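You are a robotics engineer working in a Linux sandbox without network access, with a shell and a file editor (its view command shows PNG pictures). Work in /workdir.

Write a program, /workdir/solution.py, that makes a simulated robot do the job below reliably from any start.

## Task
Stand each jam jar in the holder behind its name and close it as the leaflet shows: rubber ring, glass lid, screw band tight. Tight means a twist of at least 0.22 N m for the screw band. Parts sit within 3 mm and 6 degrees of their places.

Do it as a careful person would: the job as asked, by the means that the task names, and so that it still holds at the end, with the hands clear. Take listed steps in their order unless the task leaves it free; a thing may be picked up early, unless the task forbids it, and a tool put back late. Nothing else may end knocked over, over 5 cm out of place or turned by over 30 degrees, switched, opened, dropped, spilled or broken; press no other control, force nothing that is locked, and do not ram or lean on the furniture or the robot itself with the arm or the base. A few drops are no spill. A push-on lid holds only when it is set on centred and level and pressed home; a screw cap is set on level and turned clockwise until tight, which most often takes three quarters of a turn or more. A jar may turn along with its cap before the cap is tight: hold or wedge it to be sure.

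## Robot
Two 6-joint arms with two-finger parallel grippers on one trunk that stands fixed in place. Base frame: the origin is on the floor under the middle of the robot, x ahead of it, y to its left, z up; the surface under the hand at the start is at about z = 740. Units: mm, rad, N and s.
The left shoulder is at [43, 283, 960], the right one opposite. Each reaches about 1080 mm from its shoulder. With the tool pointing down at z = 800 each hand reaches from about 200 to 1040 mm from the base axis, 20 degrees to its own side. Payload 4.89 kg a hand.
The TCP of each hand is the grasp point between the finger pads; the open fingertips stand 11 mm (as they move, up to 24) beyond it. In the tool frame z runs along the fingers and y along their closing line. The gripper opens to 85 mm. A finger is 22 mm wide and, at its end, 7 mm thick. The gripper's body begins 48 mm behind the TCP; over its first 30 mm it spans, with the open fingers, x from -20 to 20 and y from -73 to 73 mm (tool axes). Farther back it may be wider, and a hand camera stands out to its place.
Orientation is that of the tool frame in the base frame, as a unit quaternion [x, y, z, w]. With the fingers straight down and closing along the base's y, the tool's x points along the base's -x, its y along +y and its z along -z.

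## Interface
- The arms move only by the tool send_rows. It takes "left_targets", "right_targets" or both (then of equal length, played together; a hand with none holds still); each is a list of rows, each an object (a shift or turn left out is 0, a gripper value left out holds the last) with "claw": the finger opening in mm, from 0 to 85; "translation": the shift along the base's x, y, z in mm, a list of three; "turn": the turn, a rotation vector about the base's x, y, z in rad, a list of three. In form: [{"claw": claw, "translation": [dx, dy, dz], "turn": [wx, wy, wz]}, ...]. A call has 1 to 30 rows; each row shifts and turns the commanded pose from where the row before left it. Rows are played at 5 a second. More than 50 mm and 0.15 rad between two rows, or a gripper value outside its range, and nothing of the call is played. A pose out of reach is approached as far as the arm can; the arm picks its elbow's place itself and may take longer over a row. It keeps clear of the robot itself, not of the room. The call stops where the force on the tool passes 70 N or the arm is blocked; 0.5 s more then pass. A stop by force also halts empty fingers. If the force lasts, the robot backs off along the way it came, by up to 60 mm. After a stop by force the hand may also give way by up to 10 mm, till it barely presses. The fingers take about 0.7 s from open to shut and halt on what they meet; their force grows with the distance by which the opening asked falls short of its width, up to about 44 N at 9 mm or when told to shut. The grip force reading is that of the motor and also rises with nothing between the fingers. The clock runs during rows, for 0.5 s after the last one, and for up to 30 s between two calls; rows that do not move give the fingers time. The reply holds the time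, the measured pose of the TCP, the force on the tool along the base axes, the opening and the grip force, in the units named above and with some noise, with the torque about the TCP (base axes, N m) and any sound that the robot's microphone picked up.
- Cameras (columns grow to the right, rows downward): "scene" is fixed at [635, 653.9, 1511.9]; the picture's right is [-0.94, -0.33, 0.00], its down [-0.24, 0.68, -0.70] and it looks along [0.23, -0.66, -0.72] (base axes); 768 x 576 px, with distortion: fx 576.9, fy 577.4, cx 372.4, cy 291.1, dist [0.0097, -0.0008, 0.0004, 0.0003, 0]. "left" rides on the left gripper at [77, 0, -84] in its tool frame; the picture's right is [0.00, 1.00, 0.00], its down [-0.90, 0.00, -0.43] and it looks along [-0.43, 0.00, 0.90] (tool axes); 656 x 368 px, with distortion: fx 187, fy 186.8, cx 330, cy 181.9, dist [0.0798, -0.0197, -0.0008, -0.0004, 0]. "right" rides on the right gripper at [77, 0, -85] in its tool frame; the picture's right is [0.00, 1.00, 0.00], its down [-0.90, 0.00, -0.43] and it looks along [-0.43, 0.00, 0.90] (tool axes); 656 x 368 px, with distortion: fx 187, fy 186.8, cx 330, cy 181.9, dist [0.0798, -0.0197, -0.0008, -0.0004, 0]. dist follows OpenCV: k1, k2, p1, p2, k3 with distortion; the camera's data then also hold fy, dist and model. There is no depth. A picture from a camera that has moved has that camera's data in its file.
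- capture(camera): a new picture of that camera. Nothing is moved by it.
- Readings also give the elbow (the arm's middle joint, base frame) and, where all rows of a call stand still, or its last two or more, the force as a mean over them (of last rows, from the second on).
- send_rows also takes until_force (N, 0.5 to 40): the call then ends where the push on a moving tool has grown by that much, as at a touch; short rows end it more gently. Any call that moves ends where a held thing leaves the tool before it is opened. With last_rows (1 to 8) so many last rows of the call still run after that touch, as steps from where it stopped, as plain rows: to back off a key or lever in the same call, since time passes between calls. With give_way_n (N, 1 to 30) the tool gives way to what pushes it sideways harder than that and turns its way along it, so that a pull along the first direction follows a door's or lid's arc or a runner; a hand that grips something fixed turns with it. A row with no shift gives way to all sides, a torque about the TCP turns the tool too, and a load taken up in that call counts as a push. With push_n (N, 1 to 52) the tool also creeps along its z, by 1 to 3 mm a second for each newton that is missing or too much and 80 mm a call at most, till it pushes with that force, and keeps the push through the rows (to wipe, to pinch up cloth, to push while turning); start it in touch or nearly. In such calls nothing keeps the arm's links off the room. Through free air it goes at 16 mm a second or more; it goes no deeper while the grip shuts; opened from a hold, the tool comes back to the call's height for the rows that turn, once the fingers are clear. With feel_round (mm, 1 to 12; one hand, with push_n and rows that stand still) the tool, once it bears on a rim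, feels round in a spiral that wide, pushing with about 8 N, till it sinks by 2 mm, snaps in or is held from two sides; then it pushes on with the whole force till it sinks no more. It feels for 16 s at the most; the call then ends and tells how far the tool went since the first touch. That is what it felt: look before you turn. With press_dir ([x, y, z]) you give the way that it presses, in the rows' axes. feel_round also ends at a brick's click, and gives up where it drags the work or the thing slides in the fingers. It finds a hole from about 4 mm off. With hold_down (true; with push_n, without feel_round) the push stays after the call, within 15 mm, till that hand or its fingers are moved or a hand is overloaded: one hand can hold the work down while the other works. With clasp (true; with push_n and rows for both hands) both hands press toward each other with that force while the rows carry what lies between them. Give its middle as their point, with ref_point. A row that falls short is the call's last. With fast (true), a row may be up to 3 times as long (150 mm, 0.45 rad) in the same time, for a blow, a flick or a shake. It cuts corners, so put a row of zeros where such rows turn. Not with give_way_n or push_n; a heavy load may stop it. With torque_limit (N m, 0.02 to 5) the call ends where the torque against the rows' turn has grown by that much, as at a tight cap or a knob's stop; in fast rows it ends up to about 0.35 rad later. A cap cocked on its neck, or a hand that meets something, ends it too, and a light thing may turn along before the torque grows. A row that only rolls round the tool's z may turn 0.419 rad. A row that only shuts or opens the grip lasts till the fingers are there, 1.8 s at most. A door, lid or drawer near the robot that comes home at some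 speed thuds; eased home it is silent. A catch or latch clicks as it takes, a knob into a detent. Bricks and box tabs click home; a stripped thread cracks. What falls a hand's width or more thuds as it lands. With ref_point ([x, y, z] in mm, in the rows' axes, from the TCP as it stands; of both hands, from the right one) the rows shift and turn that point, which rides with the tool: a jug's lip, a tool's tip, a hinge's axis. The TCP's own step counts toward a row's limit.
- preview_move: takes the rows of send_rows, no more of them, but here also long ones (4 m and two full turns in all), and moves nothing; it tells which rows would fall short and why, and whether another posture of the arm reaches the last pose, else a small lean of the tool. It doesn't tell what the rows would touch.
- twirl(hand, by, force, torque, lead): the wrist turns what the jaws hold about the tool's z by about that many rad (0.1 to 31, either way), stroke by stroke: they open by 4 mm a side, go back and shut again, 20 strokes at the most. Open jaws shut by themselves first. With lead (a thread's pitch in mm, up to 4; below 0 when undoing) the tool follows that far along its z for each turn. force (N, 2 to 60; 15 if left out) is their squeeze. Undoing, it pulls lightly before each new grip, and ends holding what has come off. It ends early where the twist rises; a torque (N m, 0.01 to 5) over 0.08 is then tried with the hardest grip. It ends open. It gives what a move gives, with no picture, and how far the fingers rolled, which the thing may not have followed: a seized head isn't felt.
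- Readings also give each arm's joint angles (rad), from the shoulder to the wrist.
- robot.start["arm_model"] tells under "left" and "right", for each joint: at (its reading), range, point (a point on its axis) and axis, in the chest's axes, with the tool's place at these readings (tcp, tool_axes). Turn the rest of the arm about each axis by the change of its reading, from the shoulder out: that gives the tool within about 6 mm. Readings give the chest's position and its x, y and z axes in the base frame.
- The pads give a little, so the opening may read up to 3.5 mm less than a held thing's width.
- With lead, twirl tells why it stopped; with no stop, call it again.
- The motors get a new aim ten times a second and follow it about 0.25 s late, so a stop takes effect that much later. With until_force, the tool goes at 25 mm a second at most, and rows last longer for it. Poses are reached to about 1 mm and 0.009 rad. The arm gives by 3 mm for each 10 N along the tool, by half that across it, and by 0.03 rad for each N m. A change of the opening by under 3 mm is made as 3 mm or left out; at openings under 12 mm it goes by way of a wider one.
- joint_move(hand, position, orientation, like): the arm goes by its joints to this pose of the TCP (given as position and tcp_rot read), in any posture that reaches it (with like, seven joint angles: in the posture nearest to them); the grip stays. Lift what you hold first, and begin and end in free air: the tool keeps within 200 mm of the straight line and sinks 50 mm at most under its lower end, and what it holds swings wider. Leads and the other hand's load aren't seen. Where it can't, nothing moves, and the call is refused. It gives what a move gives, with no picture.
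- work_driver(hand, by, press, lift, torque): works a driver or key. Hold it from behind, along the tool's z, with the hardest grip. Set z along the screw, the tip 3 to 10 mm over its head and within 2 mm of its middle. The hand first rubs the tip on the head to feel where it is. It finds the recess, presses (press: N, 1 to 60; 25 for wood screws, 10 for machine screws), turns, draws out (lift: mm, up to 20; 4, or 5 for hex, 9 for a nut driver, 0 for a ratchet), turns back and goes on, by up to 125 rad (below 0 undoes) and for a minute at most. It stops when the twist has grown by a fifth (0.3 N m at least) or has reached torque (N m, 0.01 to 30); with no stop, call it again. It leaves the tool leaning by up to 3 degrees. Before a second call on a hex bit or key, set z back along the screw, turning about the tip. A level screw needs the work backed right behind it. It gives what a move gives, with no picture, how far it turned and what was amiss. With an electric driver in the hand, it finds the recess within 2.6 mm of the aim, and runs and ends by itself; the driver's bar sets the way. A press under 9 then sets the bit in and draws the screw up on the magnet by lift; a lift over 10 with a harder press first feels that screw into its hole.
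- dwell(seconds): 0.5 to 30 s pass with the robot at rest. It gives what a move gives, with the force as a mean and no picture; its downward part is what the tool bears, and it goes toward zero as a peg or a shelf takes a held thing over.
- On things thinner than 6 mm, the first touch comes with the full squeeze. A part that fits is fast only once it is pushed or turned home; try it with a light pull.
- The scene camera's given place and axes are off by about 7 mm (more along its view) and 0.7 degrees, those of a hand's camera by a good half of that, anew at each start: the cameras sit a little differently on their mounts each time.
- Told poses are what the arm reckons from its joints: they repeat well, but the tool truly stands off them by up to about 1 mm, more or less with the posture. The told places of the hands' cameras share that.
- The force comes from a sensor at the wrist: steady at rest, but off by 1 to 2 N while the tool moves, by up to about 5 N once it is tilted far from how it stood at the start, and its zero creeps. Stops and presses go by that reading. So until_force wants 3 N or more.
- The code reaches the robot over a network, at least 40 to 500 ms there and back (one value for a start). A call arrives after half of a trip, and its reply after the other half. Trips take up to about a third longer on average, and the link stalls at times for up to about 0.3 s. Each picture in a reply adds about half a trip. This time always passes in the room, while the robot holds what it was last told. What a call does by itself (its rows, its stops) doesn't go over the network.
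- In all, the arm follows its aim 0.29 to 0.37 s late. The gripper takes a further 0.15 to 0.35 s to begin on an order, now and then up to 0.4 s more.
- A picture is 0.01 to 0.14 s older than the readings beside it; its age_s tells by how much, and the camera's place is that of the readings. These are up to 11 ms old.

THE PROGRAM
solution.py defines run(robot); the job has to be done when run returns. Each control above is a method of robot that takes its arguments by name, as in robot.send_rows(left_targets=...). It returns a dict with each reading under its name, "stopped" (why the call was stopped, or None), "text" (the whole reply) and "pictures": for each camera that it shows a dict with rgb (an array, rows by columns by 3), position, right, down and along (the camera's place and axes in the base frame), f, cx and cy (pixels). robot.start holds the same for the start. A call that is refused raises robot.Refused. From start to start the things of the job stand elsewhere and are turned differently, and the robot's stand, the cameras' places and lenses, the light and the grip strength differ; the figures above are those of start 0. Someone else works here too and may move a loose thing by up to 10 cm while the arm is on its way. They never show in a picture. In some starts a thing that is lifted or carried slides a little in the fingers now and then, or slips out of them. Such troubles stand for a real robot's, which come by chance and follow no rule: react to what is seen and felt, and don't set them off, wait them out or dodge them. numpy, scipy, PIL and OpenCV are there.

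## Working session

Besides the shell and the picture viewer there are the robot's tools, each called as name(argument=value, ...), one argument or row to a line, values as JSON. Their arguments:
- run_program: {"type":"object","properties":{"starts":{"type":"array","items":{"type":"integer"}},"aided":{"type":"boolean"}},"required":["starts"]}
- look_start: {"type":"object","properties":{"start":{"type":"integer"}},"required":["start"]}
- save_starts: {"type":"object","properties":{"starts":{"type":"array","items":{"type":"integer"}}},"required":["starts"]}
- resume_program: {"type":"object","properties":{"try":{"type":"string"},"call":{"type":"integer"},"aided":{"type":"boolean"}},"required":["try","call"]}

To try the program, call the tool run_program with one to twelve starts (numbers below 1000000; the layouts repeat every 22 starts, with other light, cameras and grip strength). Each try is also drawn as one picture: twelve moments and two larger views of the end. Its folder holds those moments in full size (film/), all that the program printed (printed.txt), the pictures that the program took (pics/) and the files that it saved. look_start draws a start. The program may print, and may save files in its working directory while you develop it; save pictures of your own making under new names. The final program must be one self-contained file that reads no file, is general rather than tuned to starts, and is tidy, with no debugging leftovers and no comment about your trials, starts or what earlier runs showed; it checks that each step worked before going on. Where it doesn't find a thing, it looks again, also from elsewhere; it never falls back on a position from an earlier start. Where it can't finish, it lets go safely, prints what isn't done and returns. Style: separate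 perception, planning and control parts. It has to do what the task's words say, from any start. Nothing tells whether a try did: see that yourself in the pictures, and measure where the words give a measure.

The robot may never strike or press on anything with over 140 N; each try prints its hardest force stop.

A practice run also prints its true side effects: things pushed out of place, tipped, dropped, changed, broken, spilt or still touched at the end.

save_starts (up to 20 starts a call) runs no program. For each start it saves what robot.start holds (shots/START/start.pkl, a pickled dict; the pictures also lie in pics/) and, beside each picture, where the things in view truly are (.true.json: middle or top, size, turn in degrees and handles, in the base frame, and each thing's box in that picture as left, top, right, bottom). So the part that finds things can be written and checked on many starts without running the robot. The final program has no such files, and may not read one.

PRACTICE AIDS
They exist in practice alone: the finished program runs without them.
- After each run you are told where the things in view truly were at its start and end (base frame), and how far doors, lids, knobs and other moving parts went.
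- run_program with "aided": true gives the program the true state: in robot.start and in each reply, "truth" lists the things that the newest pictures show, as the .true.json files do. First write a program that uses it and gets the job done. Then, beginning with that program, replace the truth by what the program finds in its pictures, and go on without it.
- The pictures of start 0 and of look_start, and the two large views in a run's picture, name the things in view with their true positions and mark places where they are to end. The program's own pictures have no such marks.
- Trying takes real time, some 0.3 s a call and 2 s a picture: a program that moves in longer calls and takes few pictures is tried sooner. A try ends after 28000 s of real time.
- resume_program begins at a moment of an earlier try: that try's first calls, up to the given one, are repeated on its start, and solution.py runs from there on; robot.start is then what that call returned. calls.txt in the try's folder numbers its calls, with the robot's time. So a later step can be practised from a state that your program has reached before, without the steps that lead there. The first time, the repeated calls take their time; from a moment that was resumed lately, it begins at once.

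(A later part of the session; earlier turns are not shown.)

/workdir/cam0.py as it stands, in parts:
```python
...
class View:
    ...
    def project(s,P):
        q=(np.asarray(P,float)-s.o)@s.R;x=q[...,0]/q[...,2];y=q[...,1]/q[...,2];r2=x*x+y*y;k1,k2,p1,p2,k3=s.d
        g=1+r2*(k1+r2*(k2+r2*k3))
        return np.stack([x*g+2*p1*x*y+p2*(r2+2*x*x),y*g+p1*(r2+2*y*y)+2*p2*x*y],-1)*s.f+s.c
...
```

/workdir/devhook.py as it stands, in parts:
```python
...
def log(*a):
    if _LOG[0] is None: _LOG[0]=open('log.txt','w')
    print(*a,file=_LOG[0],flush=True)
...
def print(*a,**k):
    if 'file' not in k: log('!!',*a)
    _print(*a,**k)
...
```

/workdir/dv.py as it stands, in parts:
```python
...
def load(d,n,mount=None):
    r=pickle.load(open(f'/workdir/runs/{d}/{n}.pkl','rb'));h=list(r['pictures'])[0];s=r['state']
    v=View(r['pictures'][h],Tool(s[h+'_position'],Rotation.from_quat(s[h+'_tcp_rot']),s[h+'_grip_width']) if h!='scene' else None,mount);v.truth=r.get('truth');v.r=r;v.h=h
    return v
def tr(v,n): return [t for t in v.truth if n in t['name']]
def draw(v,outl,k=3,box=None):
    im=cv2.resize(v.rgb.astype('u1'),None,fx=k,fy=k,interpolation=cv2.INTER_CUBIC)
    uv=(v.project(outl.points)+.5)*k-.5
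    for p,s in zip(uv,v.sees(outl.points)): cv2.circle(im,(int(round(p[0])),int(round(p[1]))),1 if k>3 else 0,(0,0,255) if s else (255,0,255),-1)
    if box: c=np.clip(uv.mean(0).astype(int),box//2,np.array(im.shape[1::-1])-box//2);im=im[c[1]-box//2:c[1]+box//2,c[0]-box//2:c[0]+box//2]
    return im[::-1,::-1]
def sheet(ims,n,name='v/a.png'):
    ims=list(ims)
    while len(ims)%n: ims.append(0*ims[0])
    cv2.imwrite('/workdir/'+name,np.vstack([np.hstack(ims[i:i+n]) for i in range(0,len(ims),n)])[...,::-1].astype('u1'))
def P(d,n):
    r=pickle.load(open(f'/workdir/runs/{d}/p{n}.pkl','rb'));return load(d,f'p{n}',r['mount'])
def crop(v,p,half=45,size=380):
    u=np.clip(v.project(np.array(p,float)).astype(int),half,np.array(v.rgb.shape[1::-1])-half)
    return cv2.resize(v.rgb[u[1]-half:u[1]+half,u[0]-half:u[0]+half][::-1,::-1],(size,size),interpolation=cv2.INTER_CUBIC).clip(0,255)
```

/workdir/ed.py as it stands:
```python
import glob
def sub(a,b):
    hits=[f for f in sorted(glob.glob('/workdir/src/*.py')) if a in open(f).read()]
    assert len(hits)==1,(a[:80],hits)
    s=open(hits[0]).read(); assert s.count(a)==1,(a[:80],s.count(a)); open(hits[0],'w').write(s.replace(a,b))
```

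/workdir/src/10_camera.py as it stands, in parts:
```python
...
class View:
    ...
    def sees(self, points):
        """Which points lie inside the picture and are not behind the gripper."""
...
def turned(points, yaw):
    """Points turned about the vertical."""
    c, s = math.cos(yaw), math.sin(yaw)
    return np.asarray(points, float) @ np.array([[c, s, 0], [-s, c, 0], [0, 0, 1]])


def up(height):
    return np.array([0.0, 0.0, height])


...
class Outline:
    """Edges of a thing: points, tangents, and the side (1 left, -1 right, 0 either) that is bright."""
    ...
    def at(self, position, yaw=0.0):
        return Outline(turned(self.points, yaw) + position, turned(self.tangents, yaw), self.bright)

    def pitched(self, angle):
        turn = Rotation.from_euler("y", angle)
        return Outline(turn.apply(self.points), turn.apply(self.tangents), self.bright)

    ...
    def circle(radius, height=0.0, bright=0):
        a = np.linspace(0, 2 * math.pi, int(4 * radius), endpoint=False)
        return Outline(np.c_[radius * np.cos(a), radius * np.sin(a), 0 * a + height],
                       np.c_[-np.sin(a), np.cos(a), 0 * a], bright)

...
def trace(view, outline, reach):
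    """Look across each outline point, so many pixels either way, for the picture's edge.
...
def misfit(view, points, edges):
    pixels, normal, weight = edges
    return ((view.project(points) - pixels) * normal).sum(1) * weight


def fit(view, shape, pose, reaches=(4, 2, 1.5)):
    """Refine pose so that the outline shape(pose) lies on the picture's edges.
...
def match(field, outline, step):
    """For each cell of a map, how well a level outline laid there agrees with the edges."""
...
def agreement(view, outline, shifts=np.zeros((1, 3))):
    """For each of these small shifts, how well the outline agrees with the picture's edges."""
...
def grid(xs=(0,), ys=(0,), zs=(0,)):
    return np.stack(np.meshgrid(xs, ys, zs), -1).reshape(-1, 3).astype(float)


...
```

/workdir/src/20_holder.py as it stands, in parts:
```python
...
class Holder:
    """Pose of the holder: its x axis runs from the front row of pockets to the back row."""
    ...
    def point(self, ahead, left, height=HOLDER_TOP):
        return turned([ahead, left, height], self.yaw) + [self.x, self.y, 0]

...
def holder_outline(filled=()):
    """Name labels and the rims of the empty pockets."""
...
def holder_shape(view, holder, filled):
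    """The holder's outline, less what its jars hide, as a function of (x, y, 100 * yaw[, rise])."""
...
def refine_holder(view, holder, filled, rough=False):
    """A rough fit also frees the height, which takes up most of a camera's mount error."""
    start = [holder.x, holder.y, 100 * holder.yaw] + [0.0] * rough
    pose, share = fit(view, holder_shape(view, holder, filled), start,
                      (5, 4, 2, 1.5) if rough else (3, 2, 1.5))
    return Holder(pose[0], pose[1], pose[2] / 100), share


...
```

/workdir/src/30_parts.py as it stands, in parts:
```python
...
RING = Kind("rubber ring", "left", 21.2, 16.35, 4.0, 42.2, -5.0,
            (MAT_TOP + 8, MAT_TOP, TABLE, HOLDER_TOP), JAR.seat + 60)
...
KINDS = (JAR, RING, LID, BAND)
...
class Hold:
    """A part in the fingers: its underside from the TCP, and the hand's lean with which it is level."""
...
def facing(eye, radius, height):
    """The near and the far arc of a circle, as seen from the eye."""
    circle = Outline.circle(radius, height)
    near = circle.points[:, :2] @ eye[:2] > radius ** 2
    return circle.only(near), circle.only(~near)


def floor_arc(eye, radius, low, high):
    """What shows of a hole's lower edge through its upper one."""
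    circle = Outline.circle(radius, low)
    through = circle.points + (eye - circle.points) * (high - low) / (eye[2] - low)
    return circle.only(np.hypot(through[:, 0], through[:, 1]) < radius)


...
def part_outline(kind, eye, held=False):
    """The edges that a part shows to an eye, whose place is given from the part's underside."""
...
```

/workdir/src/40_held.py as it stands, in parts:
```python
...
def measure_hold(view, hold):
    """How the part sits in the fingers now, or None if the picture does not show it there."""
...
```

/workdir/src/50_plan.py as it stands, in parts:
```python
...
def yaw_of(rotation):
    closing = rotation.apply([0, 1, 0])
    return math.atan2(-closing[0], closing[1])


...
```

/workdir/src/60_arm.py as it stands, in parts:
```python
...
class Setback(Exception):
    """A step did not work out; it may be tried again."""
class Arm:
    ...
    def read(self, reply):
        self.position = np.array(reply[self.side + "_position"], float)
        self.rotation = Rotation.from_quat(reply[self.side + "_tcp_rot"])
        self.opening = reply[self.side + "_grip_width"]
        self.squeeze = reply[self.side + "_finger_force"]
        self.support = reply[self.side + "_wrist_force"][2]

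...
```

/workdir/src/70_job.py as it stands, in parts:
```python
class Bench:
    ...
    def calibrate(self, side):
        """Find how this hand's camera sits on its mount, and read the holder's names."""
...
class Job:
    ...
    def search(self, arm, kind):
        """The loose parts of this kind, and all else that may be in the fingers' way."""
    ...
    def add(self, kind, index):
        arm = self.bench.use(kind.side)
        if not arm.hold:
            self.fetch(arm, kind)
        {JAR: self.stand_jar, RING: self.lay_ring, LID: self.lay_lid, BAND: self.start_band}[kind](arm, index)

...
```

```bash
cd /workdir && cat > t20.py <<'E'
from dv import *
d=sys.argv[1];ns=[int(x) for x in sys.argv[2].split(',')]
ims=[]
for n in ns:
    v=P(d,n);t=tr(v,'holder')[0];h=Holder(*t['centre'][:2],math.radians(t['yaw']+90))
    f,sh=refine_holder(v,h,(),True);pose,_=fit(v,holder_shape(v,h,()),[h.x,h.y,100*h.yaw,0],(5,4,2,1.5))
    print(n,v.focal,v.middle,np.array(v.dist),pose,round(sh,2),v.mount,v.r['pictures'][v.h].get('age_s'))
    ims.append(draw(v,holder_shape(v,h,())(pose),1))
sheet(ims,2)
E
python3 t20.py 027_start9 24,26,28,30,32,34; python3 - <<'E'
import pickle,numpy as np
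for n in (112,120):
    s=pickle.load(open(f'/workdir/runs/027_start9/p{n}.pkl','rb'))['state'];print(s['right_joint angles'],s['right_elbow'],s['chest position'],s['chest axes'])
E
```

```text
24 [187.  186.8] [330.  181.9] [ 0.08 -0.02 -0.   -0.    0.  ] [701.98  -8.51 -11.96  -0.78] 0.52 [   0.      0.      0.     -1.78  -34.07 -108.7 ] 0.036
26 [187.  186.8] [330.  181.9] [ 0.08 -0.02 -0.   -0.    0.  ] [704.38  -8.84 -11.88  -0.62] 0.93 [   0.      0.      0.     -1.78  -34.08 -109.1 ] 0.04
28 [187.  186.8] [330.  181.9] [ 0.08 -0.02 -0.   -0.    0.  ] [704.36  -8.75 -11.84  -0.43] 0.94 [   0.      0.      0.     -1.62  -34.   -109.32] 0.046
30 [187.  186.8] [330.  181.9] [ 0.08 -0.02 -0.   -0.    0.  ] [697.58  -5.75 -11.99  -0.31] 0.62 [   0.      0.      0.     -1.33  -32.02 -108.23] 0.05
32 [187.  186.8] [330.  181.9] [ 0.08 -0.02 -0.   -0.    0.  ] [700.07 -12.51 -12.02  -5.29] 0.29 [   0.      0.      0.     -0.    -31.43 -108.41] 0.033
34 [187.  186.8] [330.  181.9] [ 0.08 -0.02 -0.   -0.    0.  ] [702.09   0.07 -11.85  -0.41] 0.91 [   0.      0.      0.      0.35  -34.83 -109.55] 0.024
[0.368, 0.808, 0.0, 0.96, 1.77, 1.569, 0.374] [344.0, -302.9, 1254.0] [0.0, 0.0, 960.2] [[1.0, 0.0, 0.0], [0.0, 1.0, 0.0], [0.0, 0.0, 1.0]]
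[0.37, 0.812, 0.0, 0.953, 1.759, 1.573, 0.367] [345.2, -301.9, 1253.0] [0.0, 0.0, 960.2] [[1.0, 0.0, 0.0], [0.0, 1.0, 0.0], [0.0, 0.0, 1.0]]
```

View /workdir/v/a.png

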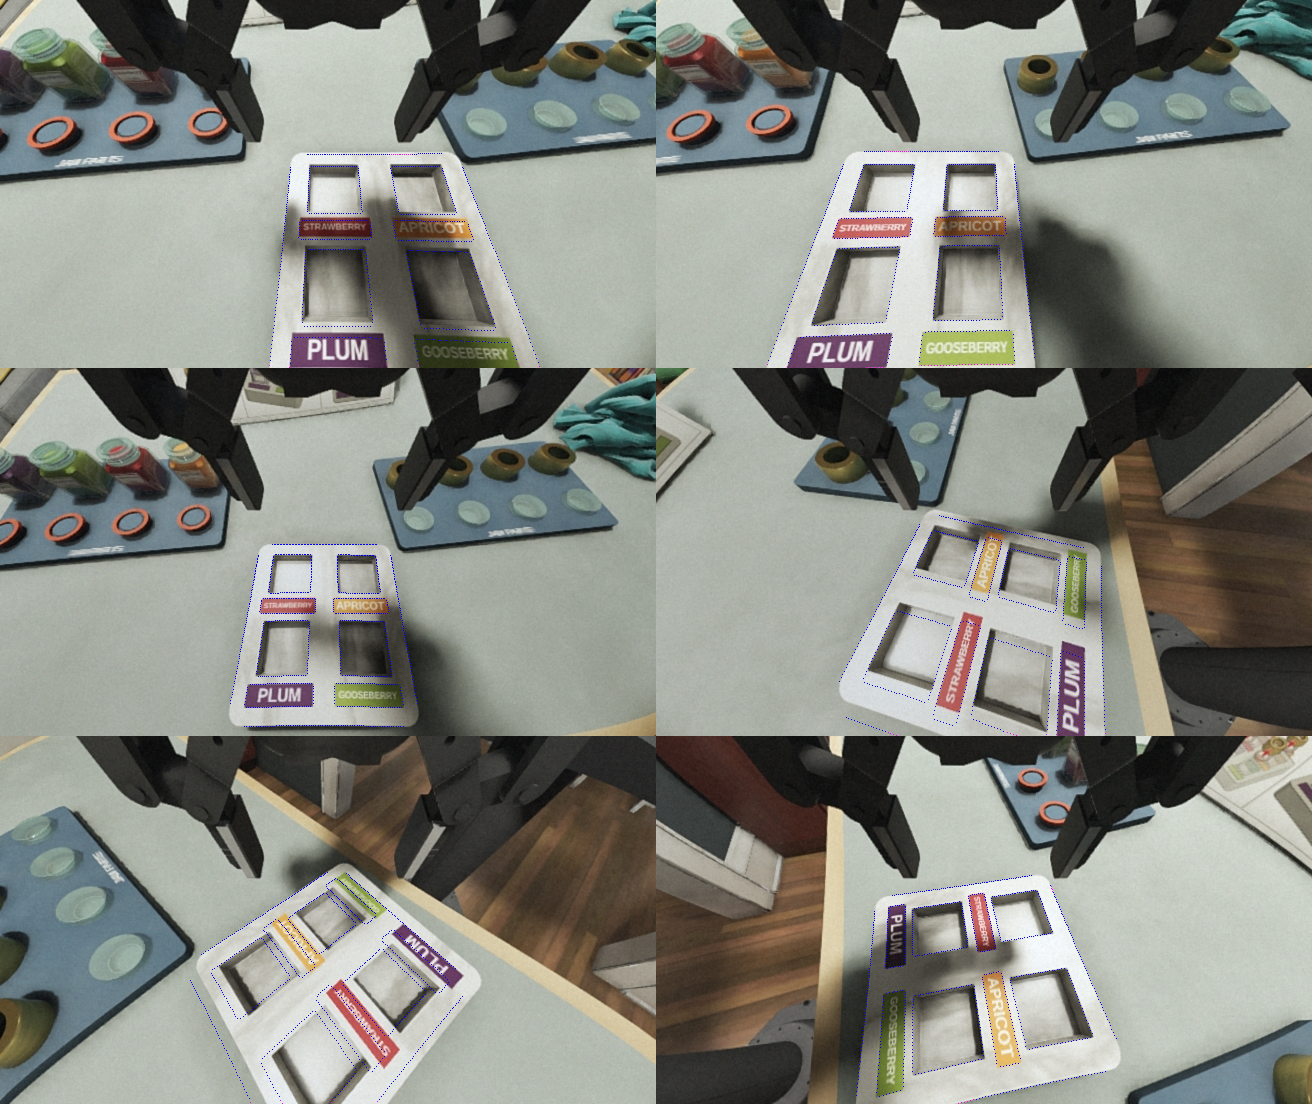

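```bash
cd /workdir && python3 - <<'E'
from ed import sub
sub('''def find_holder(view, filled=()):
''','''def align_holder(view, holder):
    """Where the empty holder appears to a camera that may be off by a centimetre or two."""
    steps = np.arange(-18, 18.1, 1.5)
    shifts = grid(steps, steps)
    outline = holder_outline().at(holder.point(0, 0), holder.yaw)
    x, y, _ = holder.point(0, 0) + shifts[agreement(view, outline, shifts).argmax()]
    return refine_holder(view, Holder(x, y, holder.yaw), (), True)[0]


def find_holder(view, filled=()):
''')
sub('''def calibrate(views, holders, filled=()):
''','''def calibrate(views, holder):
''')
sub('''    shapes = [holder_shape(view, holder, filled) for view, holder in zip(views, holders)]
    poses = [fit(view, shape, [h.x, h.y, 100 * h.yaw, 0], (5, 4, 2))[0]
''','''    holders = [align_holder(view, holder) for view in views]
    shapes = [holder_shape(view, seen, ()) for view, seen in zip(views, holders)]
    poses = [fit(view, shape, [h.x, h.y, 100 * h.yaw, 0], (5, 4, 2))[0]
''')
sub('''calibrate(views, [refine_holder(view, self.holder, (), True)[0] for view in views])''','''calibrate(views, self.holder)''')
E
cat > t21.py <<'E'
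from dv import *
import re
for d in sorted(glob.glob('runs/027_*')):
    L=open(d+'/log.txt').read().split('\n');d=d[5:];cur=[];h=None;done=set()
    for l in L:
        m=re.search(r'= find_holder H\((.*?)\)',l)
        if m: a=[float(x) for x in m[1].split(',')];h=Holder(a[0],a[1],math.radians(a[2]));cur=[]
        m=re.match(r'#(\d+) pic (\w+) look<calibrate',l)
        if m: cur.append(int(m[1]));side=m[2]
        if '= calibrate' in l and side not in done:
            done.add(side);t0=time.time();vs=[P(d,n) for n in cur];mt,H,sh=calibrate(vs,h)
            print(d,side,np.degrees(mt[:3]),mt[3:],f'H {H.x:.1f} {H.y:.1f} {math.degrees(H.yaw):.1f} sh {sh:.2f} t {time.time()-t0:.1f} | was',l.split('] H')[1])
E
python3 t21.py
```

```text
027_start10 right [ 0.47 -0.79  0.04] [   0.52  -30.74 -119.79] H 698.5 -0.7 -0.6 sh 0.98 t 1.2 | was (698.5,-0.7,-0.6) true [699.0, -1.0] -1.0 sh 0.97
027_start10 left [0.16 0.13 0.15] [   0.98  -34.56 -116.27] H 698.4 -1.2 -0.8 sh 0.94 t 1.1 | was (698.4,-1.2,-0.8) true [699.0, -1.0] -1.0 sh 0.94
027_start11 right [-0.48 -0.29  0.69] [  -2.22  -33.67 -111.24] H 698.9 0.3 2.4 sh 0.94 t 1.0 | was (698.9,0.3,2.4) true [699.0, 0.0] 3.0 sh 0.94
027_start11 left [-0.38 -0.01  0.13] [  -0.37  -38.09 -109.05] H 699.1 0.3 2.4 sh 0.97 t 1.0 | was (699.1,0.3,2.4) true [699.0, 0.0] 3.0 sh 0.97
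027_start12 right [-0.16 -0.11  0.24] [   2.06  -30.5  -119.51] H 700.2 0.0 11.4 sh 0.96 t 1.2 | was (700.2,0.0,11.4) true [700.0, 0.0] 12.0 sh 0.96
027_start12 left [-0.25  0.12  0.39] [   4.05  -37.81 -110.25] H 699.9 -0.1 11.6 sh 0.93 t 1.0 | was (700.0,-0.2,11.6) true [700.0, 0.0] 12.0 sh 0.97
027_start14 right [-0.4  -0.08  0.67] [   3.52  -27.73 -107.39] H 699.1 -4.6 -2.3 sh 0.96 t 1.1 | was (691.7,-9.8,-2.4) true [698.0, -4.0] -2.0 sh 0.65
027_start14 left [-0.57  0.25 -0.26] [   0.69  -35.98 -117.77] H 698.2 -3.2 -2.1 sh 0.96 t 1.1 | was (698.2,-3.2,-2.1) true [698.0, -4.0] -2.0 sh 0.96
027_start15 right [0.31 0.03 0.07] [   1.15  -27.94 -113.98] H 698.2 -1.4 -1.8 sh 0.97 t 1.1 | was (698.2,-1.4,-1.8) true [698.0, -1.0] -2.0 sh 0.97
027_start15 left [-0.24  0.29 -0.12] [  -3.54  -33.91 -112.45] H 698.8 -1.4 -1.9 sh 0.96 t 1.0 | was (698.8,-1.4,-1.9) true [698.0, -1.0] -2.0 sh 0.96
027_start18 right [ 0.18 -0.    0.39] [   4.49  -36.57 -112.79] H 700.8 -5.3 4.3 sh 0.97 t 1.1 | was (706.5,-9.4,4.3) true [702.0, -6.0] 4.0 sh 0.54
027_start20 right [ 0.19 -0.   -0.01] [  -1.58  -34.61 -116.05] H 697.6 61.3 -2.0 sh 0.97 t 1.1 | was (697.6,61.3,-2.0) true [698.0, 61.0] -2.0 sh 0.97
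027_start20 left [-0.    0.1  -0.05] [   6.03  -31.81 -107.53] H 697.6 61.1 -2.0 sh 0.97 t 1.1 | was (691.4,56.1,-2.0) true [698.0, 61.0] -2.0 sh 0.47
027_start3 right [ 0.02  0.65 -0.33] [   1.8   -31.07 -105.56] H 700.8 -19.4 5.2 sh 0.96 t 1.1 | was (700.8,-19.4,5.2) true [701.0, -20.0] 5.0 sh 0.96
027_start3 left [-0.27 -0.21  0.13] [   4.29  -35.38 -107.59] H 700.0 -19.9 4.9 sh 0.96 t 1.1 | was (700.0,-19.9,4.9) true [701.0, -20.0] 5.0 sh 0.96
027_start4 right [ 0.25 -0.31 -0.02] [  -2.28  -36.26 -110.38] H 698.3 4.7 10.7 sh 0.97 t 1.0 | was (698.3,4.7,10.7) true [699.0, 4.0] 11.0 sh 0.97
027_start4 left [0.11 0.27 0.21] [   3.11  -35.27 -102.12] H 698.4 4.6 10.7 sh 0.96 t 1.1 | was (698.4,4.6,10.7) true [699.0, 4.0] 11.0 sh 0.96
027_start6 right [-0.58  0.79  0.05] [   4.06  -32.61 -113.15] H 699.2 -8.1 -9.7 sh 0.98 t 1.0 | was (696.8,-11.6,-9.7) true [699.0, -8.0] -10.0 sh 0.49
027_start7 right [-0.17  0.1   0.01] [   3.68  -34.27 -101.02] H 699.0 -5.1 -5.7 sh 0.97 t 1.1 | was (699.0,-5.1,-5.7) true [699.0, -6.0] -6.0 sh 0.97
027_start7 left [-0.19 -0.14 -0.15] [   1.82  -32.73 -103.83] H 699.3 -5.3 -5.9 sh 0.95 t 1.0 | was (699.3,-5.3,-5.9) true [699.0, -6.0] -6.0 sh 0.95
027_start9 right [ 0.05  0.1  -0.04] [   1.83  -38.89 -112.04] H 699.0 -4.2 -6.7 sh 0.96 t 1.0 | was (704.0,-9.7,-6.8) true [699.0, -4.0] -7.0 sh 0.54
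```

```bash
cd /workdir && python3 - <<'E'
from ed import sub
sub('''        if share < 0.6:
            raise Setback(f"the {side} camera''','''        if share < 0.8:
            raise Setback(f"the {side} camera''')
E
for s in 11 14 15 20 12; do echo "== $s"; grep -n -B7 "ring slipped" runs/027_start$s/log.txt | grep -v "^--" | cut -c1-170 | head -16; done
```

```text
== 11
232-#183 t289.2 l move<fetch<add [838.5, 407.2, 801.0] [0.3, -0.0, 0.1] F [0.4, -0.2, -1.2] Mz 0.0 w 41.9 0.3 
233-#184 pic left look<still_holds<check_hold
234-  = measure_hold rubber ring off [  0.15   0.06 -17.23] d [-0.2   0.06  0.37] lean 0.0 dl 0.0 | true-est [ 0.35 -0.26 -0.77] tilt 0 yaw -96.0 rubbe
235-#185 t291.1 l move<rise<go [838.5, 407.2, 862.5] [0.3, -0.0, 0.1] F [0.3, -0.4, -0.7] Mz 0.0 w 41.9 0.7 
236-#186 t295.4 l move<go<look_into [746.8, -39.0, 862.0] [2.4, -0.2, -0.2] F [-0.2, 0.0, -0.6] Mz 0.02 w 41.9 0.3 
237-#187 pic left look<look_into<lay_ring
238-  = measure_hold None
239:!! Setback: a rubber ring slipped out of the fingers.
265-#210 t331.2 l move<fetch<add [813.0, 168.5, 801.1] [-0.1, 0.1, 0.2] F [-0.1, -0.1, -0.7] Mz 0.01 w 41.9 0.5 
266-#211 pic left look<still_holds<check_hold
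267-  = measure_hold rubber ring off [ -0.28   0.31 -16.86] d [-0.3   0.31  0.74] lean 0.0 dl 0.0 | true-est [ 0.28 -0.81 -0.24] tilt 0 yaw -96.0 rubbe
268-#212 t333.2 l move<rise<go [813.7, 168.6, 862.4] [-0.1, 0.1, 0.2] F [-0.2, -0.6, -0.4] Mz 0.01 w 41.9 0.2 
269-#213 t335.9 l move<go<look_into [747.3, -38.8, 862.6] [2.6, -0.3, -0.2] F [0.4, -0.1, 0.2] Mz 0.02 w 41.9 0.2 
270-#214 pic left look<look_into<lay_ring
271-  = measure_hold None
272:!! Setback: a rubber ring slipped out of the fingers.
== 14
396-#311 t592.0 l move<fetch<add [839.2, 234.3, 801.0] [-0.2, -0.3, 0.0] F [-0.5, -0.5, -0.1] Mz -0.02 w 42.0 0.7 
397-#312 pic left look<still_holds<check_hold
398-  = measure_hold rubber ring off [  0.21   0.14 -17.14] d [ 0.17  0.14 -0.14] lean 0.0 dl 0.0 | true-est [ 0.59 -1.43  0.14] tilt 0 yaw -84.0 rubbe
399-#313 t594.4 l move<rise<go [839.3, 234.3, 862.5] [-0.2, -0.3, 0.0] F [-0.5, -1.0, -0.1] Mz -0.02 w 42.0 1.2 
400-#314 t597.1 l move<go<look_into [826.1, 32.5, 862.7] [-1.9, 0.1, 0.1] F [-0.6, 0.0, 0.2] Mz 0.01 w 42.0 1.0 
401-#315 pic left look<look_into<lay_ring
402-  = measure_hold None
403:!! Setback: a rubber ring slipped out of the fingers.
437-#346 t650.1 l move<fetch<add [838.4, 234.1, 801.3] [-14.9, 0.1, -0.1] F [-0.1, -0.5, -0.7] Mz 0.01 w 41.6 0.8 
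438-#347 pic left look<still_holds<check_hold
439-  = measure_hold rubber ring off [ -0.17   0.25 -16.73] d [0.08 0.25 0.27] lean 0.0 dl 0.0 | true-est [ 0.7  -1.38 -0.57] tilt 0 yaw -84.0 rubbe
440-#348 t652.7 l move<rise<go [838.1, 234.2, 862.4] [-14.9, 0.1, -0.1] F [0.5, -0.3, -0.5] Mz -0.03 w 41.6 0.6 
441-#349 t655.4 l move<go<look_into [826.9, 32.2, 862.8] [-2.2, 0.0, 0.1] F [0.0, 0.1, 0.1] Mz 0.01 w 41.6 0.6 
442-#350 pic left look<look_into<lay_ring
443-  = measure_hold None
444:!! Setback: a rubber ring slipped out of the fingers.
== 15
262-#196 t319.4 l move<fetch<add [829.2, 160.0, 800.8] [0.0, 0.1, 0.2] F [1.3, 0.3, 0.5] Mz 0.01 w 42.0 0.6 
263-#197 pic left look<still_holds<check_hold
264-  = measure_hold rubber ring off [  0.44   0.33 -17.51] d [ 0.58  0.33 -0.11] lean 0.0 dl 0.0 | true-est [-0.64 -0.33 -0.29] tilt 0 yaw -95.0 rubbe
265-#198 t321.5 l move<rise<go [828.9, 159.9, 862.8] [0.0, 0.1, 0.2] F [0.6, 0.9, -0.2] Mz 0.0 w 42.0 0.6 
266-#199 t324.2 l move<go<look_into [744.3, -44.9, 862.4] [-1.8, -0.1, -0.1] F [1.7, 0.9, -0.1] Mz 0.01 w 42.0 0.4 
267-#200 pic left look<look_into<lay_ring
268-  = measure_hold None
269:!! Setback: a rubber ring slipped out of the fingers.
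287-#215 t347.9 l move<fetch<add [848.5, 399.2, 801.2] [0.0, 0.1, 0.0] F [0.6, -0.3, 0.5] Mz 0.01 w 42.0 0.1 
288-#216 pic left look<still_holds<check_hold
289-  = measure_hold rubber ring off [  0.2    0.28 -17.28] d [ 0.45  0.28 -0.08] lean 0.0 dl 0.0 | true-est [-0.7  -0.48  0.08] tilt 0 yaw -95.0 rubbe
290-#217 t350.1 l move<rise<go [848.4, 399.2, 862.2] [-0.0, -0.1, 0.1] F [1.0, 1.0, 0.3] Mz 0.02 w 42.0 0.5 
291-#218 t354.5 l move<go<look_into [744.4, -44.2, 862.3] [-1.9, 0.1, -0.0] F [1.5, 0.3, 0.3] Mz 0.03 w 42.0 0.4 
292-#219 pic left look<look_into<lay_ring
293-  = measure_hold None
294:!! Setback: a rubber ring slipped out of the fingers.
== 20
783-#525 t1148.8 l grip<pinch_lightly<fetch [850.0, 479.7, 777.4] [0.2, 0.5, 0.1] F [-0.3, 1.2, -0.4] Mz 0.02 w 47.6 0.0 
784-#526 t1150.6 l grip<pinch_lightly<fetch [850.0, 480.0, 777.4] [0.2, 0.5, 0.1] F [0.1, 2.3, -0.5] Mz 0.05 w 42.8 0.1 
785-#527 t1152.5 l grip<pinch_lightly<fetch [849.9, 479.7, 777.4] [0.2, 0.5, 0.1] F [0.1, 1.0, -0.5] Mz 0.04 w 46.8 0.2 
786-#528 t1154.4 l grip<pinch_lightly<fetch [849.9, 480.2, 777.4] [0.2, 0.5, 0.2] F [-0.4, 3.8, -0.2] Mz 0.05 w 42.3 0.6 
787-#529 t1157.1 l move<fetch<add [850.4, 479.2, 801.1] [0.2, 0.5, 0.1] F [-0.1, 2.3, -0.6] Mz 0.02 w 42.0 0.1 
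788-#530 pic left look<still_holds<check_hold
789-  = measure_hold None
790:!! Setback: a rubber ring slipped out of the fingers.
809-#546 t1186.4 l grip<pinch_lightly<fetch [827.9, 318.6, 777.5] [0.3, -0.0, 0.1] F [-0.8, 1.3, -0.4] Mz 0.04 w 47.3 0.1 
810-#547 t1188.3 l grip<pinch_lightly<fetch [827.9, 319.1, 777.5] [0.5, -0.0, 0.1] F [-0.4, 3.3, 0.2] Mz 0.06 w 42.8 1.2 
811-#548 t1190.2 l grip<pinch_lightly<fetch [827.9, 318.8, 777.5] [0.5, -0.0, 0.1] F [0.0, 1.4, 0.0] Mz 0.03 w 47.6 0.1 
812-#549 t1192.0 l grip<pinch_lightly<fetch [827.7, 319.4, 777.5] [0.5, -0.0, 0.2] F [-0.1, 3.3, 0.4] Mz 0.04 w 42.0 0.8 
813-#550 t1194.7 l move<fetch<add [827.7, 318.4, 801.2] [0.5, -0.0, 0.1] F [-0.1, 0.7, -0.5] Mz 0.0 w 42.0 0.3 
814-#551 pic left look<still_holds<check_hold
815-  = measure_hold None
816:!! Setback: a rubber ring slipped out of the fingers.
== 12
395-#305 t494.2 l feel<fetch<add [827.7, 157.0, 777.4] [14.8, 0.0, 0.0] F [-0.5, 1.3, 0.4] Mz 0.03 w 56.2 0.1 
396-#306 t495.8 l grip<pinch_lightly<fetch [827.7, 156.9, 777.6] [14.8, 0.0, 0.0] F [-0.2, 0.8, 0.8] Mz 0.03 w 42.1 0.2 
397-#307 t497.4 l grip<pinch_lightly<fetch [827.7, 156.9, 777.6] [14.8, 0.0, 0.0] F [0.0, 1.1, 0.5] Mz 0.03 w 46.8 0.1 
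398-#308 t498.9 l grip<pinch_lightly<fetch [827.8, 156.8, 777.6] [14.8, 0.0, 0.0] F [0.2, 0.6, 0.6] Mz 0.02 w 42.1 0.4 
399-#309 t501.3 l move<fetch<add [827.0, 157.2, 801.1] [14.8, 0.0, 0.0] F [0.0, 0.7, 0.0] Mz 0.0 w 42.1 0.2 
400-#310 pic left look<still_holds<check_hold
401-  = measure_hold None
402:!! Setback: a rubber ring slipped out of the fingers.
```

```bash
cd /workdir && cat > t22.py <<'E'
from dv import *
ims=[]
for a in sys.argv[1:]:
    s,n=a.split(':');v=P('027_start'+s if len(s)<4 else s,n);t=min(tr(v,'ring'),key=lambda t:np.linalg.norm(np.array(t['centre'])-v.tool.position))
    print(a,v.tool.position,np.array(t['centre'])-v.tool.position,t['tilt'])
    im=crop(v,v.tool.position-up(17),70,420).astype('u1').copy();cv2.putText(im,a,(5,20),0,.6,(0,255,255),2);ims.append(im)
sheet(ims,3)
E
python3 t22.py 11:184 11:187 14:315 15:200 15:219 12:310
```

```text
11:184 [838.5 407.2 801. ] [  0.5  -0.2 -16. ] 0
11:187 [746.8 -39.  862. ] [  1.2   0.  -16. ] 0
14:315 [826.1  32.5 862.7] [ -0.1  -1.5 -15.7] 1
15:200 [744.3 -44.9 862.4] [ -0.3  -0.1 -15.4] 0
15:219 [744.4 -44.2 862.3] [ -0.4   0.2 -15.3] 0
12:310 [827.  157.2 801.1] [  3.   -1.2 -40.1] 21
```

View /workdir/v/a.png

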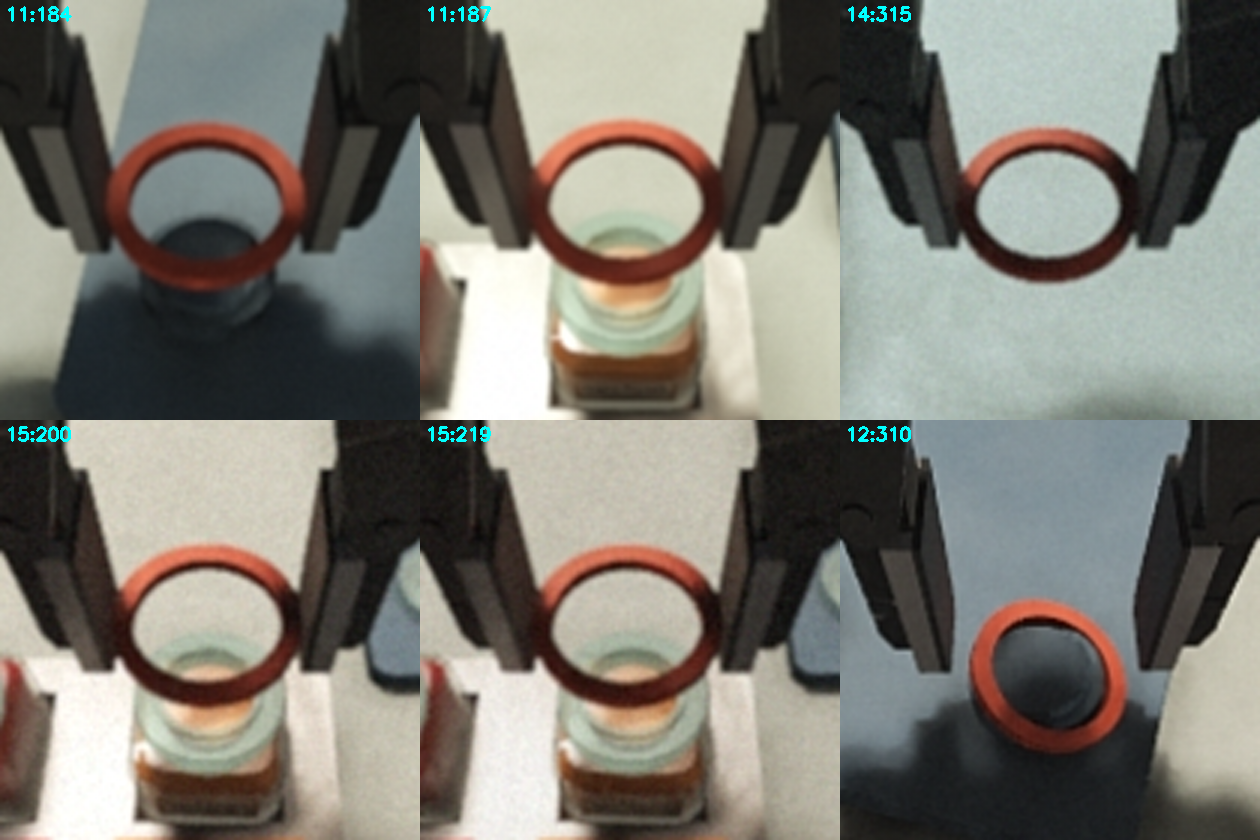

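```bash
cd /workdir && cat > t23.py <<'E'
from dv import *
ims=[]
for a in sys.argv[1:]:
    s,n=a.split(':');v=P('027_start'+s if len(s)<4 else s,n)
    hold=Hold(RING,np.array([0,0,-17.3]),0,42.2)
    yaw,tcp=yaw_of(v.tool.rotation),v.tool.position
    outline=part_outline(RING,turned(v.origin-tcp,-yaw)-hold.offset,True)
    shape=lambda pose: outline.pitched(math.radians(sum(pose[3:]))).at(hold.offset+pose[:3]).at(tcp,yaw)
    p,sh=fit(v,shape,np.zeros(3),(3,2,1.5));print(a,p,sh,measure_hold(v,hold))
    o=shape(p);e=trace(v,o,1.5);m=misfit(v,o.points,e)/np.maximum(e[2],1e-6)
    k=7;im=cv2.resize(v.rgb.astype('u1'),None,fx=k,fy=k,interpolation=cv2.INTER_CUBIC);uv=(v.project(o.points)+.5)*k-.5
    for q,mm,w,se in zip(uv,m,e[2],v.sees(o.points)): cv2.circle(im,tuple(int(x) for x in q),2,(255,0,255) if not se else (0,255,0) if w>0 and abs(mm)<.7 else (0,0,255),-1)
    c=uv.mean(0).astype(int);ims.append(im[c[1]-210:c[1]+210,c[0]-250:c[0]+250][::-1,::-1])
sheet(ims,2)
E
python3 t23.py 11:184 11:187 14:315 15:200
```

```text
11:184 [0.12 0.04 0.11] 0.7841726618705036 Hold(kind=Kind(name='rubber ring', side='left', radius=21.2, hole=16.35, height=4.0, width=42.2, pinch=-5.0, rests=(760.0, 752.0, 740.0, 770.0), seat=812.0), offset=array([  0.17,   0.07, -17.25]), lean=0.0, width=42.2)
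11:187 [ 1.02  0.07 -0.62] 0.539568345323741 None
14:315 [ 1.05  0.13 -0.92] 0.5899280575539568 None
15:200 [ 0.98  0.14 -0.72] 0.539568345323741 None
```

View /workdir/v/a.png

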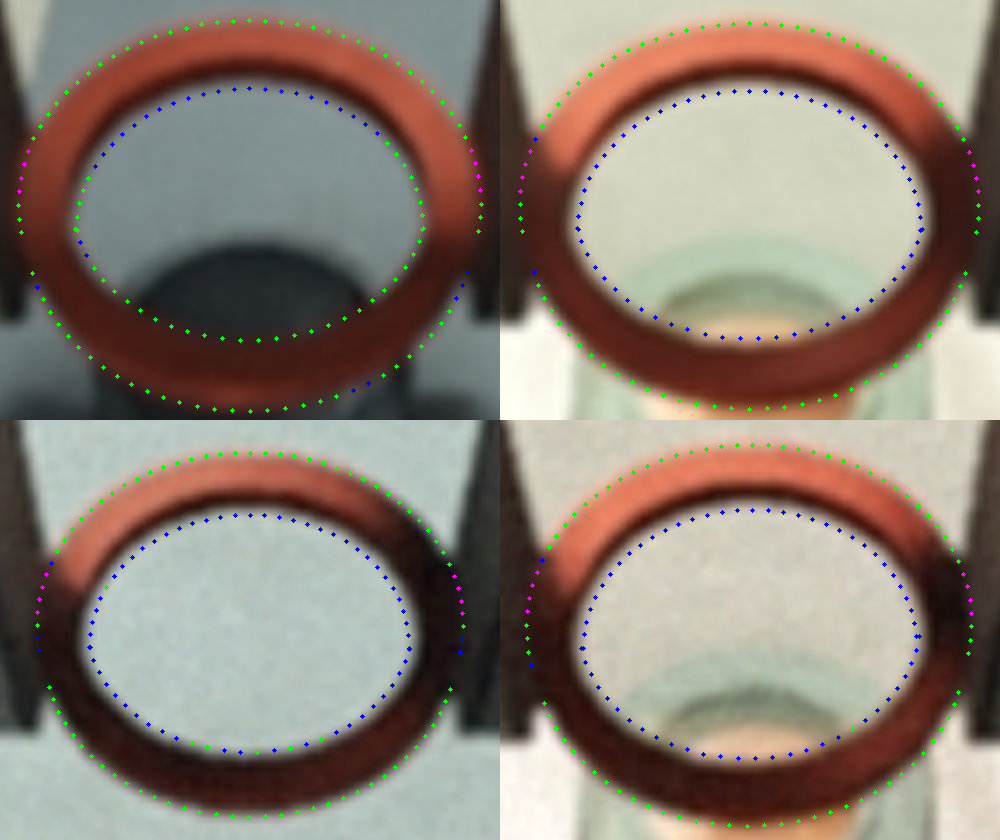

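```bash
cd /workdir && cat > rp.py <<'E'
# replay helper: yields (dir, picture number, function, line, previous lines) from logs
from dv import *
import re
def vec(s): return np.array([float(x) for x in s.split()])
KN={k.name:k for k in KINDS}
def events(pat='027_*'):
    for d in sorted(glob.glob('/workdir/runs/'+pat)):
        n=None;by=None
        for l in open(d+'/log.txt'):
            m=re.match(r'#(\d+) pic \w+ (\S+)',l)
            if m: n=int(m[1]);by=m[2]
            m=re.match(r'  = (\w+) (.*)',l)
            if m: yield d.split('/')[-1],n,by,m[1],m[2]
def holds(pat='027_*'):
    last=None
    for d,n,by,f,t in events(pat):
        if f=='measure_closely' and t!='None': k=KN[t.split(' [')[0]];last=None
        if f=='measure_hold':
            m=re.match(r'(.*) off \[(.*?)\] d \[(.*?)\] lean (\S+) dl (\S+)',t)
            if m:
                k=KN[m[1]];h=Hold(k,vec(m[2])-vec(m[3]),math.radians(float(m[4])-float(m[5])),k.width);last=Hold(k,vec(m[2]),math.radians(float(m[4])),k.width)
                yield d,n,h,last
            elif last: yield d,n,last,None
E
cat > t24.py <<'E'
from rp import *
rows=[];seen=Counter()
for d,n,h,r in holds():
    if h.kind is not RING or abs(h.lean)>.01 or abs(h.offset[1])>5: continue
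    v=P(d,n);low=v.tool.position[2]<820;seen[d,low]+=1
    if seen[d,low]>2: continue
    out=[]
    rgb=v.rgb.copy()
    for g in (1,1.6,2.2):
        v.rgb=255*(rgb/255)**g
        yaw,tcp=yaw_of(v.tool.rotation),v.tool.position;eye=turned(v.origin-tcp,-yaw)-h.offset
        A=facing(eye,21.2,4)[1]+facing(eye,21.1,0)[0];B=facing(eye,16.35,4)[0]+floor_arc(eye,16.35,0,4)
        def shape(p):
            a=Outline(A.points*[1+p[3]/21.15,1+p[3]/21.15,1],A.tangents)+Outline(B.points*[1+p[4]/16.35,1+p[4]/16.35,1],B.tangents)
            return a.at(np.r_[0,0,-17.3]+p[:3]).at(tcp,yaw)
        def sh2(p): return shape(np.r_[p[:3],p[3],-p[3]])
        p,sh=fit(v,sh2,np.zeros(4),(3,2,1.5));out.append(f'{p} {sh:.2f}')
    print(d[4:],n,'dark ' if low else 'light',' | '.join(out))
E
python3 t24.py
```

```text
start10 172 dark  [-0.23 -0.19  1.11 -0.2 ] 0.98 | [-0.1  -0.21  0.97 -0.13] 0.98 | [-0.01 -0.21  0.87 -0.08] 0.94
start10 175 light [-0.16 -0.15  0.88 -0.24] 0.99 | [-0.09 -0.16  0.78 -0.14] 0.99 | [-0.05 -0.17  0.7  -0.07] 0.99
start10 205 dark  [ 0.01 -0.2   0.8  -0.21] 0.96 | [ 0.12 -0.22  0.67 -0.13] 0.93 | [ 0.27 -0.24  0.49 -0.09] 0.91
start10 208 light [-0.01 -0.23  0.84 -0.26] 0.99 | [ 0.06 -0.23  0.73 -0.16] 1.01 | [ 0.11 -0.22  0.66 -0.09] 0.97
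start11 184 dark  [-0.17  0.14  0.65 -0.34] 0.95 | [-0.01  0.12  0.49 -0.21] 0.98 | [ 0.15  0.13  0.36 -0.1 ] 0.98
start11 187 light [-0.32  0.04  1.03 -0.45] 0.99 | [-0.27  0.03  0.94 -0.3 ] 0.97 | [-0.21  0.04  0.83 -0.15] 0.97
start11 188 light [-0.34  0.02  1.05 -0.45] 0.99 | [-0.26  0.01  0.92 -0.28] 0.97 | [-0.19  0.02  0.8  -0.14] 0.96
start11 211 dark  [-0.43  0.18  0.91 -0.37] 0.96 | [-0.34  0.15  0.76 -0.2 ] 0.97 | [-0.14  0.16  0.54 -0.1 ] 0.96
start12 165 dark  [-0.28  0.15 -0.76 -0.21] 0.98 | [-0.21  0.15 -0.84 -0.16] 0.98 | [-0.08  0.14 -0.93 -0.1 ] 0.98
start12 168 light [-0.24  0.24 -0.8  -0.26] 0.97 | [-0.19  0.24 -0.88 -0.17] 0.98 | [-0.13  0.24 -0.96 -0.11] 0.97
start12 210 dark  [-0.21  0.16 -1.79 -0.21] 0.98 | [-0.09  0.16 -1.92 -0.14] 0.98 | [ 0.01  0.15 -2.02 -0.09] 0.97
start12 231 light [-0.74  0.16  0.45 -0.27] 0.97 | [-0.67  0.15  0.34 -0.18] 0.98 | [-0.64  0.14  0.3  -0.11] 0.99
start14 200 dark  [-0.71  0.08  0.86 -0.33] 0.95 | [-0.54  0.09  0.64 -0.2 ] 0.96 | [-0.35  0.11  0.45 -0.1 ] 0.96
start14 203 light [-0.69  0.19  0.73 -0.41] 0.99 | [-0.53  0.19  0.48 -0.23] 0.99 | [-0.49  0.19  0.39 -0.11] 0.99
start14 241 dark  [-0.18 -0.    0.62 -0.35] 0.95 | [-0.08 -0.    0.46 -0.21] 0.97 | [ 0.12  0.    0.23 -0.11] 0.95
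start14 244 light [-0.2   0.12  0.69 -0.41] 0.98 | [-0.12  0.14  0.54 -0.24] 0.98 | [-0.06  0.15  0.42 -0.1 ] 0.96
start15 197 dark  [-0.18  0.19  0.79 -0.35] 0.96 | [-0.04  0.2   0.58 -0.2 ] 0.99 | [ 0.11  0.2   0.42 -0.1 ] 0.97
start15 200 light [-0.27  0.09  0.97 -0.45] 1.00 | [-0.18  0.09  0.78 -0.26] 0.99 | [-0.1   0.1   0.65 -0.13] 0.96
start15 201 light [-0.3   0.09  1.   -0.44] 0.99 | [-0.15  0.1   0.75 -0.25] 0.99 | [-0.06  0.11  0.61 -0.13] 0.97
start15 216 dark  [-0.45  0.16  0.92 -0.34] 0.92 | [-0.27  0.18  0.7  -0.18] 0.97 | [-0.15  0.17  0.55 -0.09] 0.96
start3 178 dark  [ 0.27 -0.06  0.61 -0.25] 0.99 | [ 0.43 -0.07  0.45 -0.18] 0.99 | [ 0.65 -0.1   0.21 -0.13] 0.96
start3 181 light [ 0.43  0.13  0.48 -0.32] 0.98 | [ 0.46  0.13  0.42 -0.2 ] 0.97 | [ 0.46  0.13  0.41 -0.1 ] 0.94
start3 222 dark  [-0.41 -0.04 -0.17 -0.24] 0.97 | [-0.27 -0.03 -0.32 -0.16] 0.97 | [-0.12 -0.04 -0.47 -0.11] 0.97
start3 225 light [-0.33  0.03 -0.26 -0.29] 0.98 | [-0.23  0.03 -0.39 -0.18] 0.99 | [-0.18  0.02 -0.47 -0.1 ] 0.97
start4 194 dark  [-1.02  0.26  0.83 -0.22] 0.98 | [-0.85  0.25  0.66 -0.18] 0.98 | [-0.69  0.23  0.5  -0.14] 0.98
start4 197 light [-0.89  0.17  0.55 -0.27] 1.00 | [-0.83  0.17  0.46 -0.19] 1.00 | [-0.78  0.17  0.41 -0.12] 0.98
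start4 221 dark  [-0.68  0.27  0.64 -0.22] 0.99 | [-0.57  0.27  0.54 -0.18] 0.99 | [-0.48  0.27  0.46 -0.14] 0.98
start4 224 light [-0.74  0.2   0.79 -0.27] 0.96 | [-0.7   0.19  0.73 -0.19] 0.97 | [-0.66  0.2   0.68 -0.13] 0.96
start7 177 dark  [-0.37  0.24  0.88 -0.22] 0.99 | [-0.23  0.21  0.73 -0.17] 0.99 | [-0.13  0.19  0.61 -0.12] 0.96
start7 180 light [-0.39  0.34  0.94 -0.28] 0.99 | [-0.32  0.34  0.85 -0.2 ] 0.99 | [-0.29  0.33  0.79 -0.14] 0.99
start7 204 dark  [-0.55  0.2   0.74 -0.23] 0.98 | [-0.4   0.19  0.58 -0.18] 0.98 | [-0.23  0.18  0.42 -0.13] 0.96
start7 207 light [-0.48  0.25  0.61 -0.28] 1.00 | [-0.41  0.24  0.51 -0.2 ] 0.99 | [-0.37  0.23  0.44 -0.13] 0.98
```

```bash
cd /workdir; for s in 3 4 7; do echo "== $s"; grep -B9 -A1 "did not meet" runs/027_start$s/log.txt | grep -v "settle<\|^--\| pic " | cut -c1-175 | head -24; done
```

```text
== 3
  = measure_hold rubber ring off [ -0.    -0.09 -18.05] d [ 0.33 -0.09 -0.85] lean 0.0 dl 0.0 | true-est [ 0.5   0.19 -0.15] tilt 0 yaw -90.0 rubbe
#223 t360.1 l move<rise<go [843.3, 371.7, 862.4] [-0.1, -0.2, -0.1] F [0.6, 0.0, -0.4] Mz 0.0 w 41.9 0.8 
#224 t363.9 l move<go<look_into [743.3, 24.8, 862.1] [4.9, -0.1, 0.1] F [0.5, 0.5, -0.6] Mz 0.0 w 41.9 0.2 
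  = measure_hold rubber ring off [  0.24  -0.01 -18.36] d [ 0.24  0.08 -0.32] lean 0.0 dl 0.0 | true-est [0.46 0.19 0.26] tilt 0 yaw -85.0 rubbe
  = find_top jar [666.58  18.24 752.  ] sh 0.93 yaw 0 | true-est [ 1.42 -0.24  0.  ] tilt 0 yaw -84.0 plum 
#226 t366.0 l move<hover<lay_ring [665.8, 17.8, 862.3] [4.9, 0.3, 0.2] F [0.7, 0.2, -0.4] Mz -0.03 w 41.9 0.2 
#228 t369.6 l press<sink<lay_ring [666.5, 18.1, 830.1] [4.9, 0.2, -0.2] F [0.9, -0.2, 0.6] Mz -0.01 w 42.2 1.2 
!! Setback: the fingers did not meet the jar's rim.
== 4
  = measure_hold rubber ring off [ -0.3    0.16 -17.18] d [-0.01 -0.11  0.05] lean 0.0 dl 0.0 | true-est [ 0.22 -0.51 -0.62] tilt 0 yaw -83.0 rubbe
  = find_top jar [661.67  39.71 752.  ] sh 0.93 yaw 0 | true-est [ 0.33 -0.71  0.  ] tilt 0 yaw -81.0 plum 
#225 t363.2 l move<hover<lay_ring [661.5, 39.7, 862.8] [10.6, -0.1, -0.1] F [0.9, -0.2, -0.6] Mz -0.03 w 42.0 0.6 
#231 t371.6 l press<sink<lay_ring [661.5, 40.1, 828.3] [11.1, 0.0, -0.1] F [1.5, -1.5, 0.4] Mz -0.02 w 42.4 1.1 
!! Setback: the fingers did not meet the jar's rim.
#259 t415.6 l move<hover<lay_ring [662.2, 39.7, 862.3] [10.8, 0.0, 0.0] F [0.8, 0.3, 0.2] Mz -0.03 w 42.0 0.5 
#266 t425.0 l press<sink<lay_ring [662.0, 39.2, 832.4] [10.8, -0.0, 0.1] F [-0.3, -0.3, 3.8] Mz -0.01 w 42.4 1.1 
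#267 t426.9 l press<sink<lay_ring [661.9, 39.3, 825.2] [10.8, 0.1, 0.0] F [1.1, -0.5, 0.9] Mz -0.02 w 42.4 0.7 
!! Setback: the fingers did not meet the jar's rim.
== 7
  = measure_hold rubber ring off [ -0.15   0.2  -17.14] d [ 0.16  0.2  -0.14] lean 0.0 dl 0.0 | true-est [ 0.15 -0.1   0.24] tilt 0 yaw -91.0 rubbe
#205 t403.5 l move<rise<go [829.0, 384.8, 862.1] [0.0, 0.0, -0.1] F [0.1, 0.0, -0.4] Mz 0.0 w 42.3 0.2 
#206 t408.0 l move<go<look_into [741.9, -51.9, 862.0] [-5.8, 0.3, 0.1] F [0.2, 1.1, -0.5] Mz 0.01 w 42.3 0.5 
  = measure_hold rubber ring off [  0.07   0.25 -17.5 ] d [ 0.22  0.05 -0.37] lean 0.0 dl 0.0 | true-est [0.01 0.66 0.5 ] tilt 0 yaw -96.0 rubbe
  = find_top jar [665.18 -43.5  752.  ] sh 0.76 yaw 0 | true-est [-0.18  0.5   0.  ] tilt 0 yaw -96.0 goose
#208 t410.8 l move<hover<lay_ring [665.5, -43.5, 862.5] [-5.8, 0.2, 0.1] F [0.1, 0.7, -0.2] Mz 0.0 w 42.3 0.3 
#210 t415.3 l press<sink<lay_ring [665.7, -43.4, 829.8] [-5.8, -0.2, 0.0] F [1.3, 0.9, 0.3] Mz 0.01 w 42.3 0.9 
!! Setback: the fingers did not meet the jar's rim.
```

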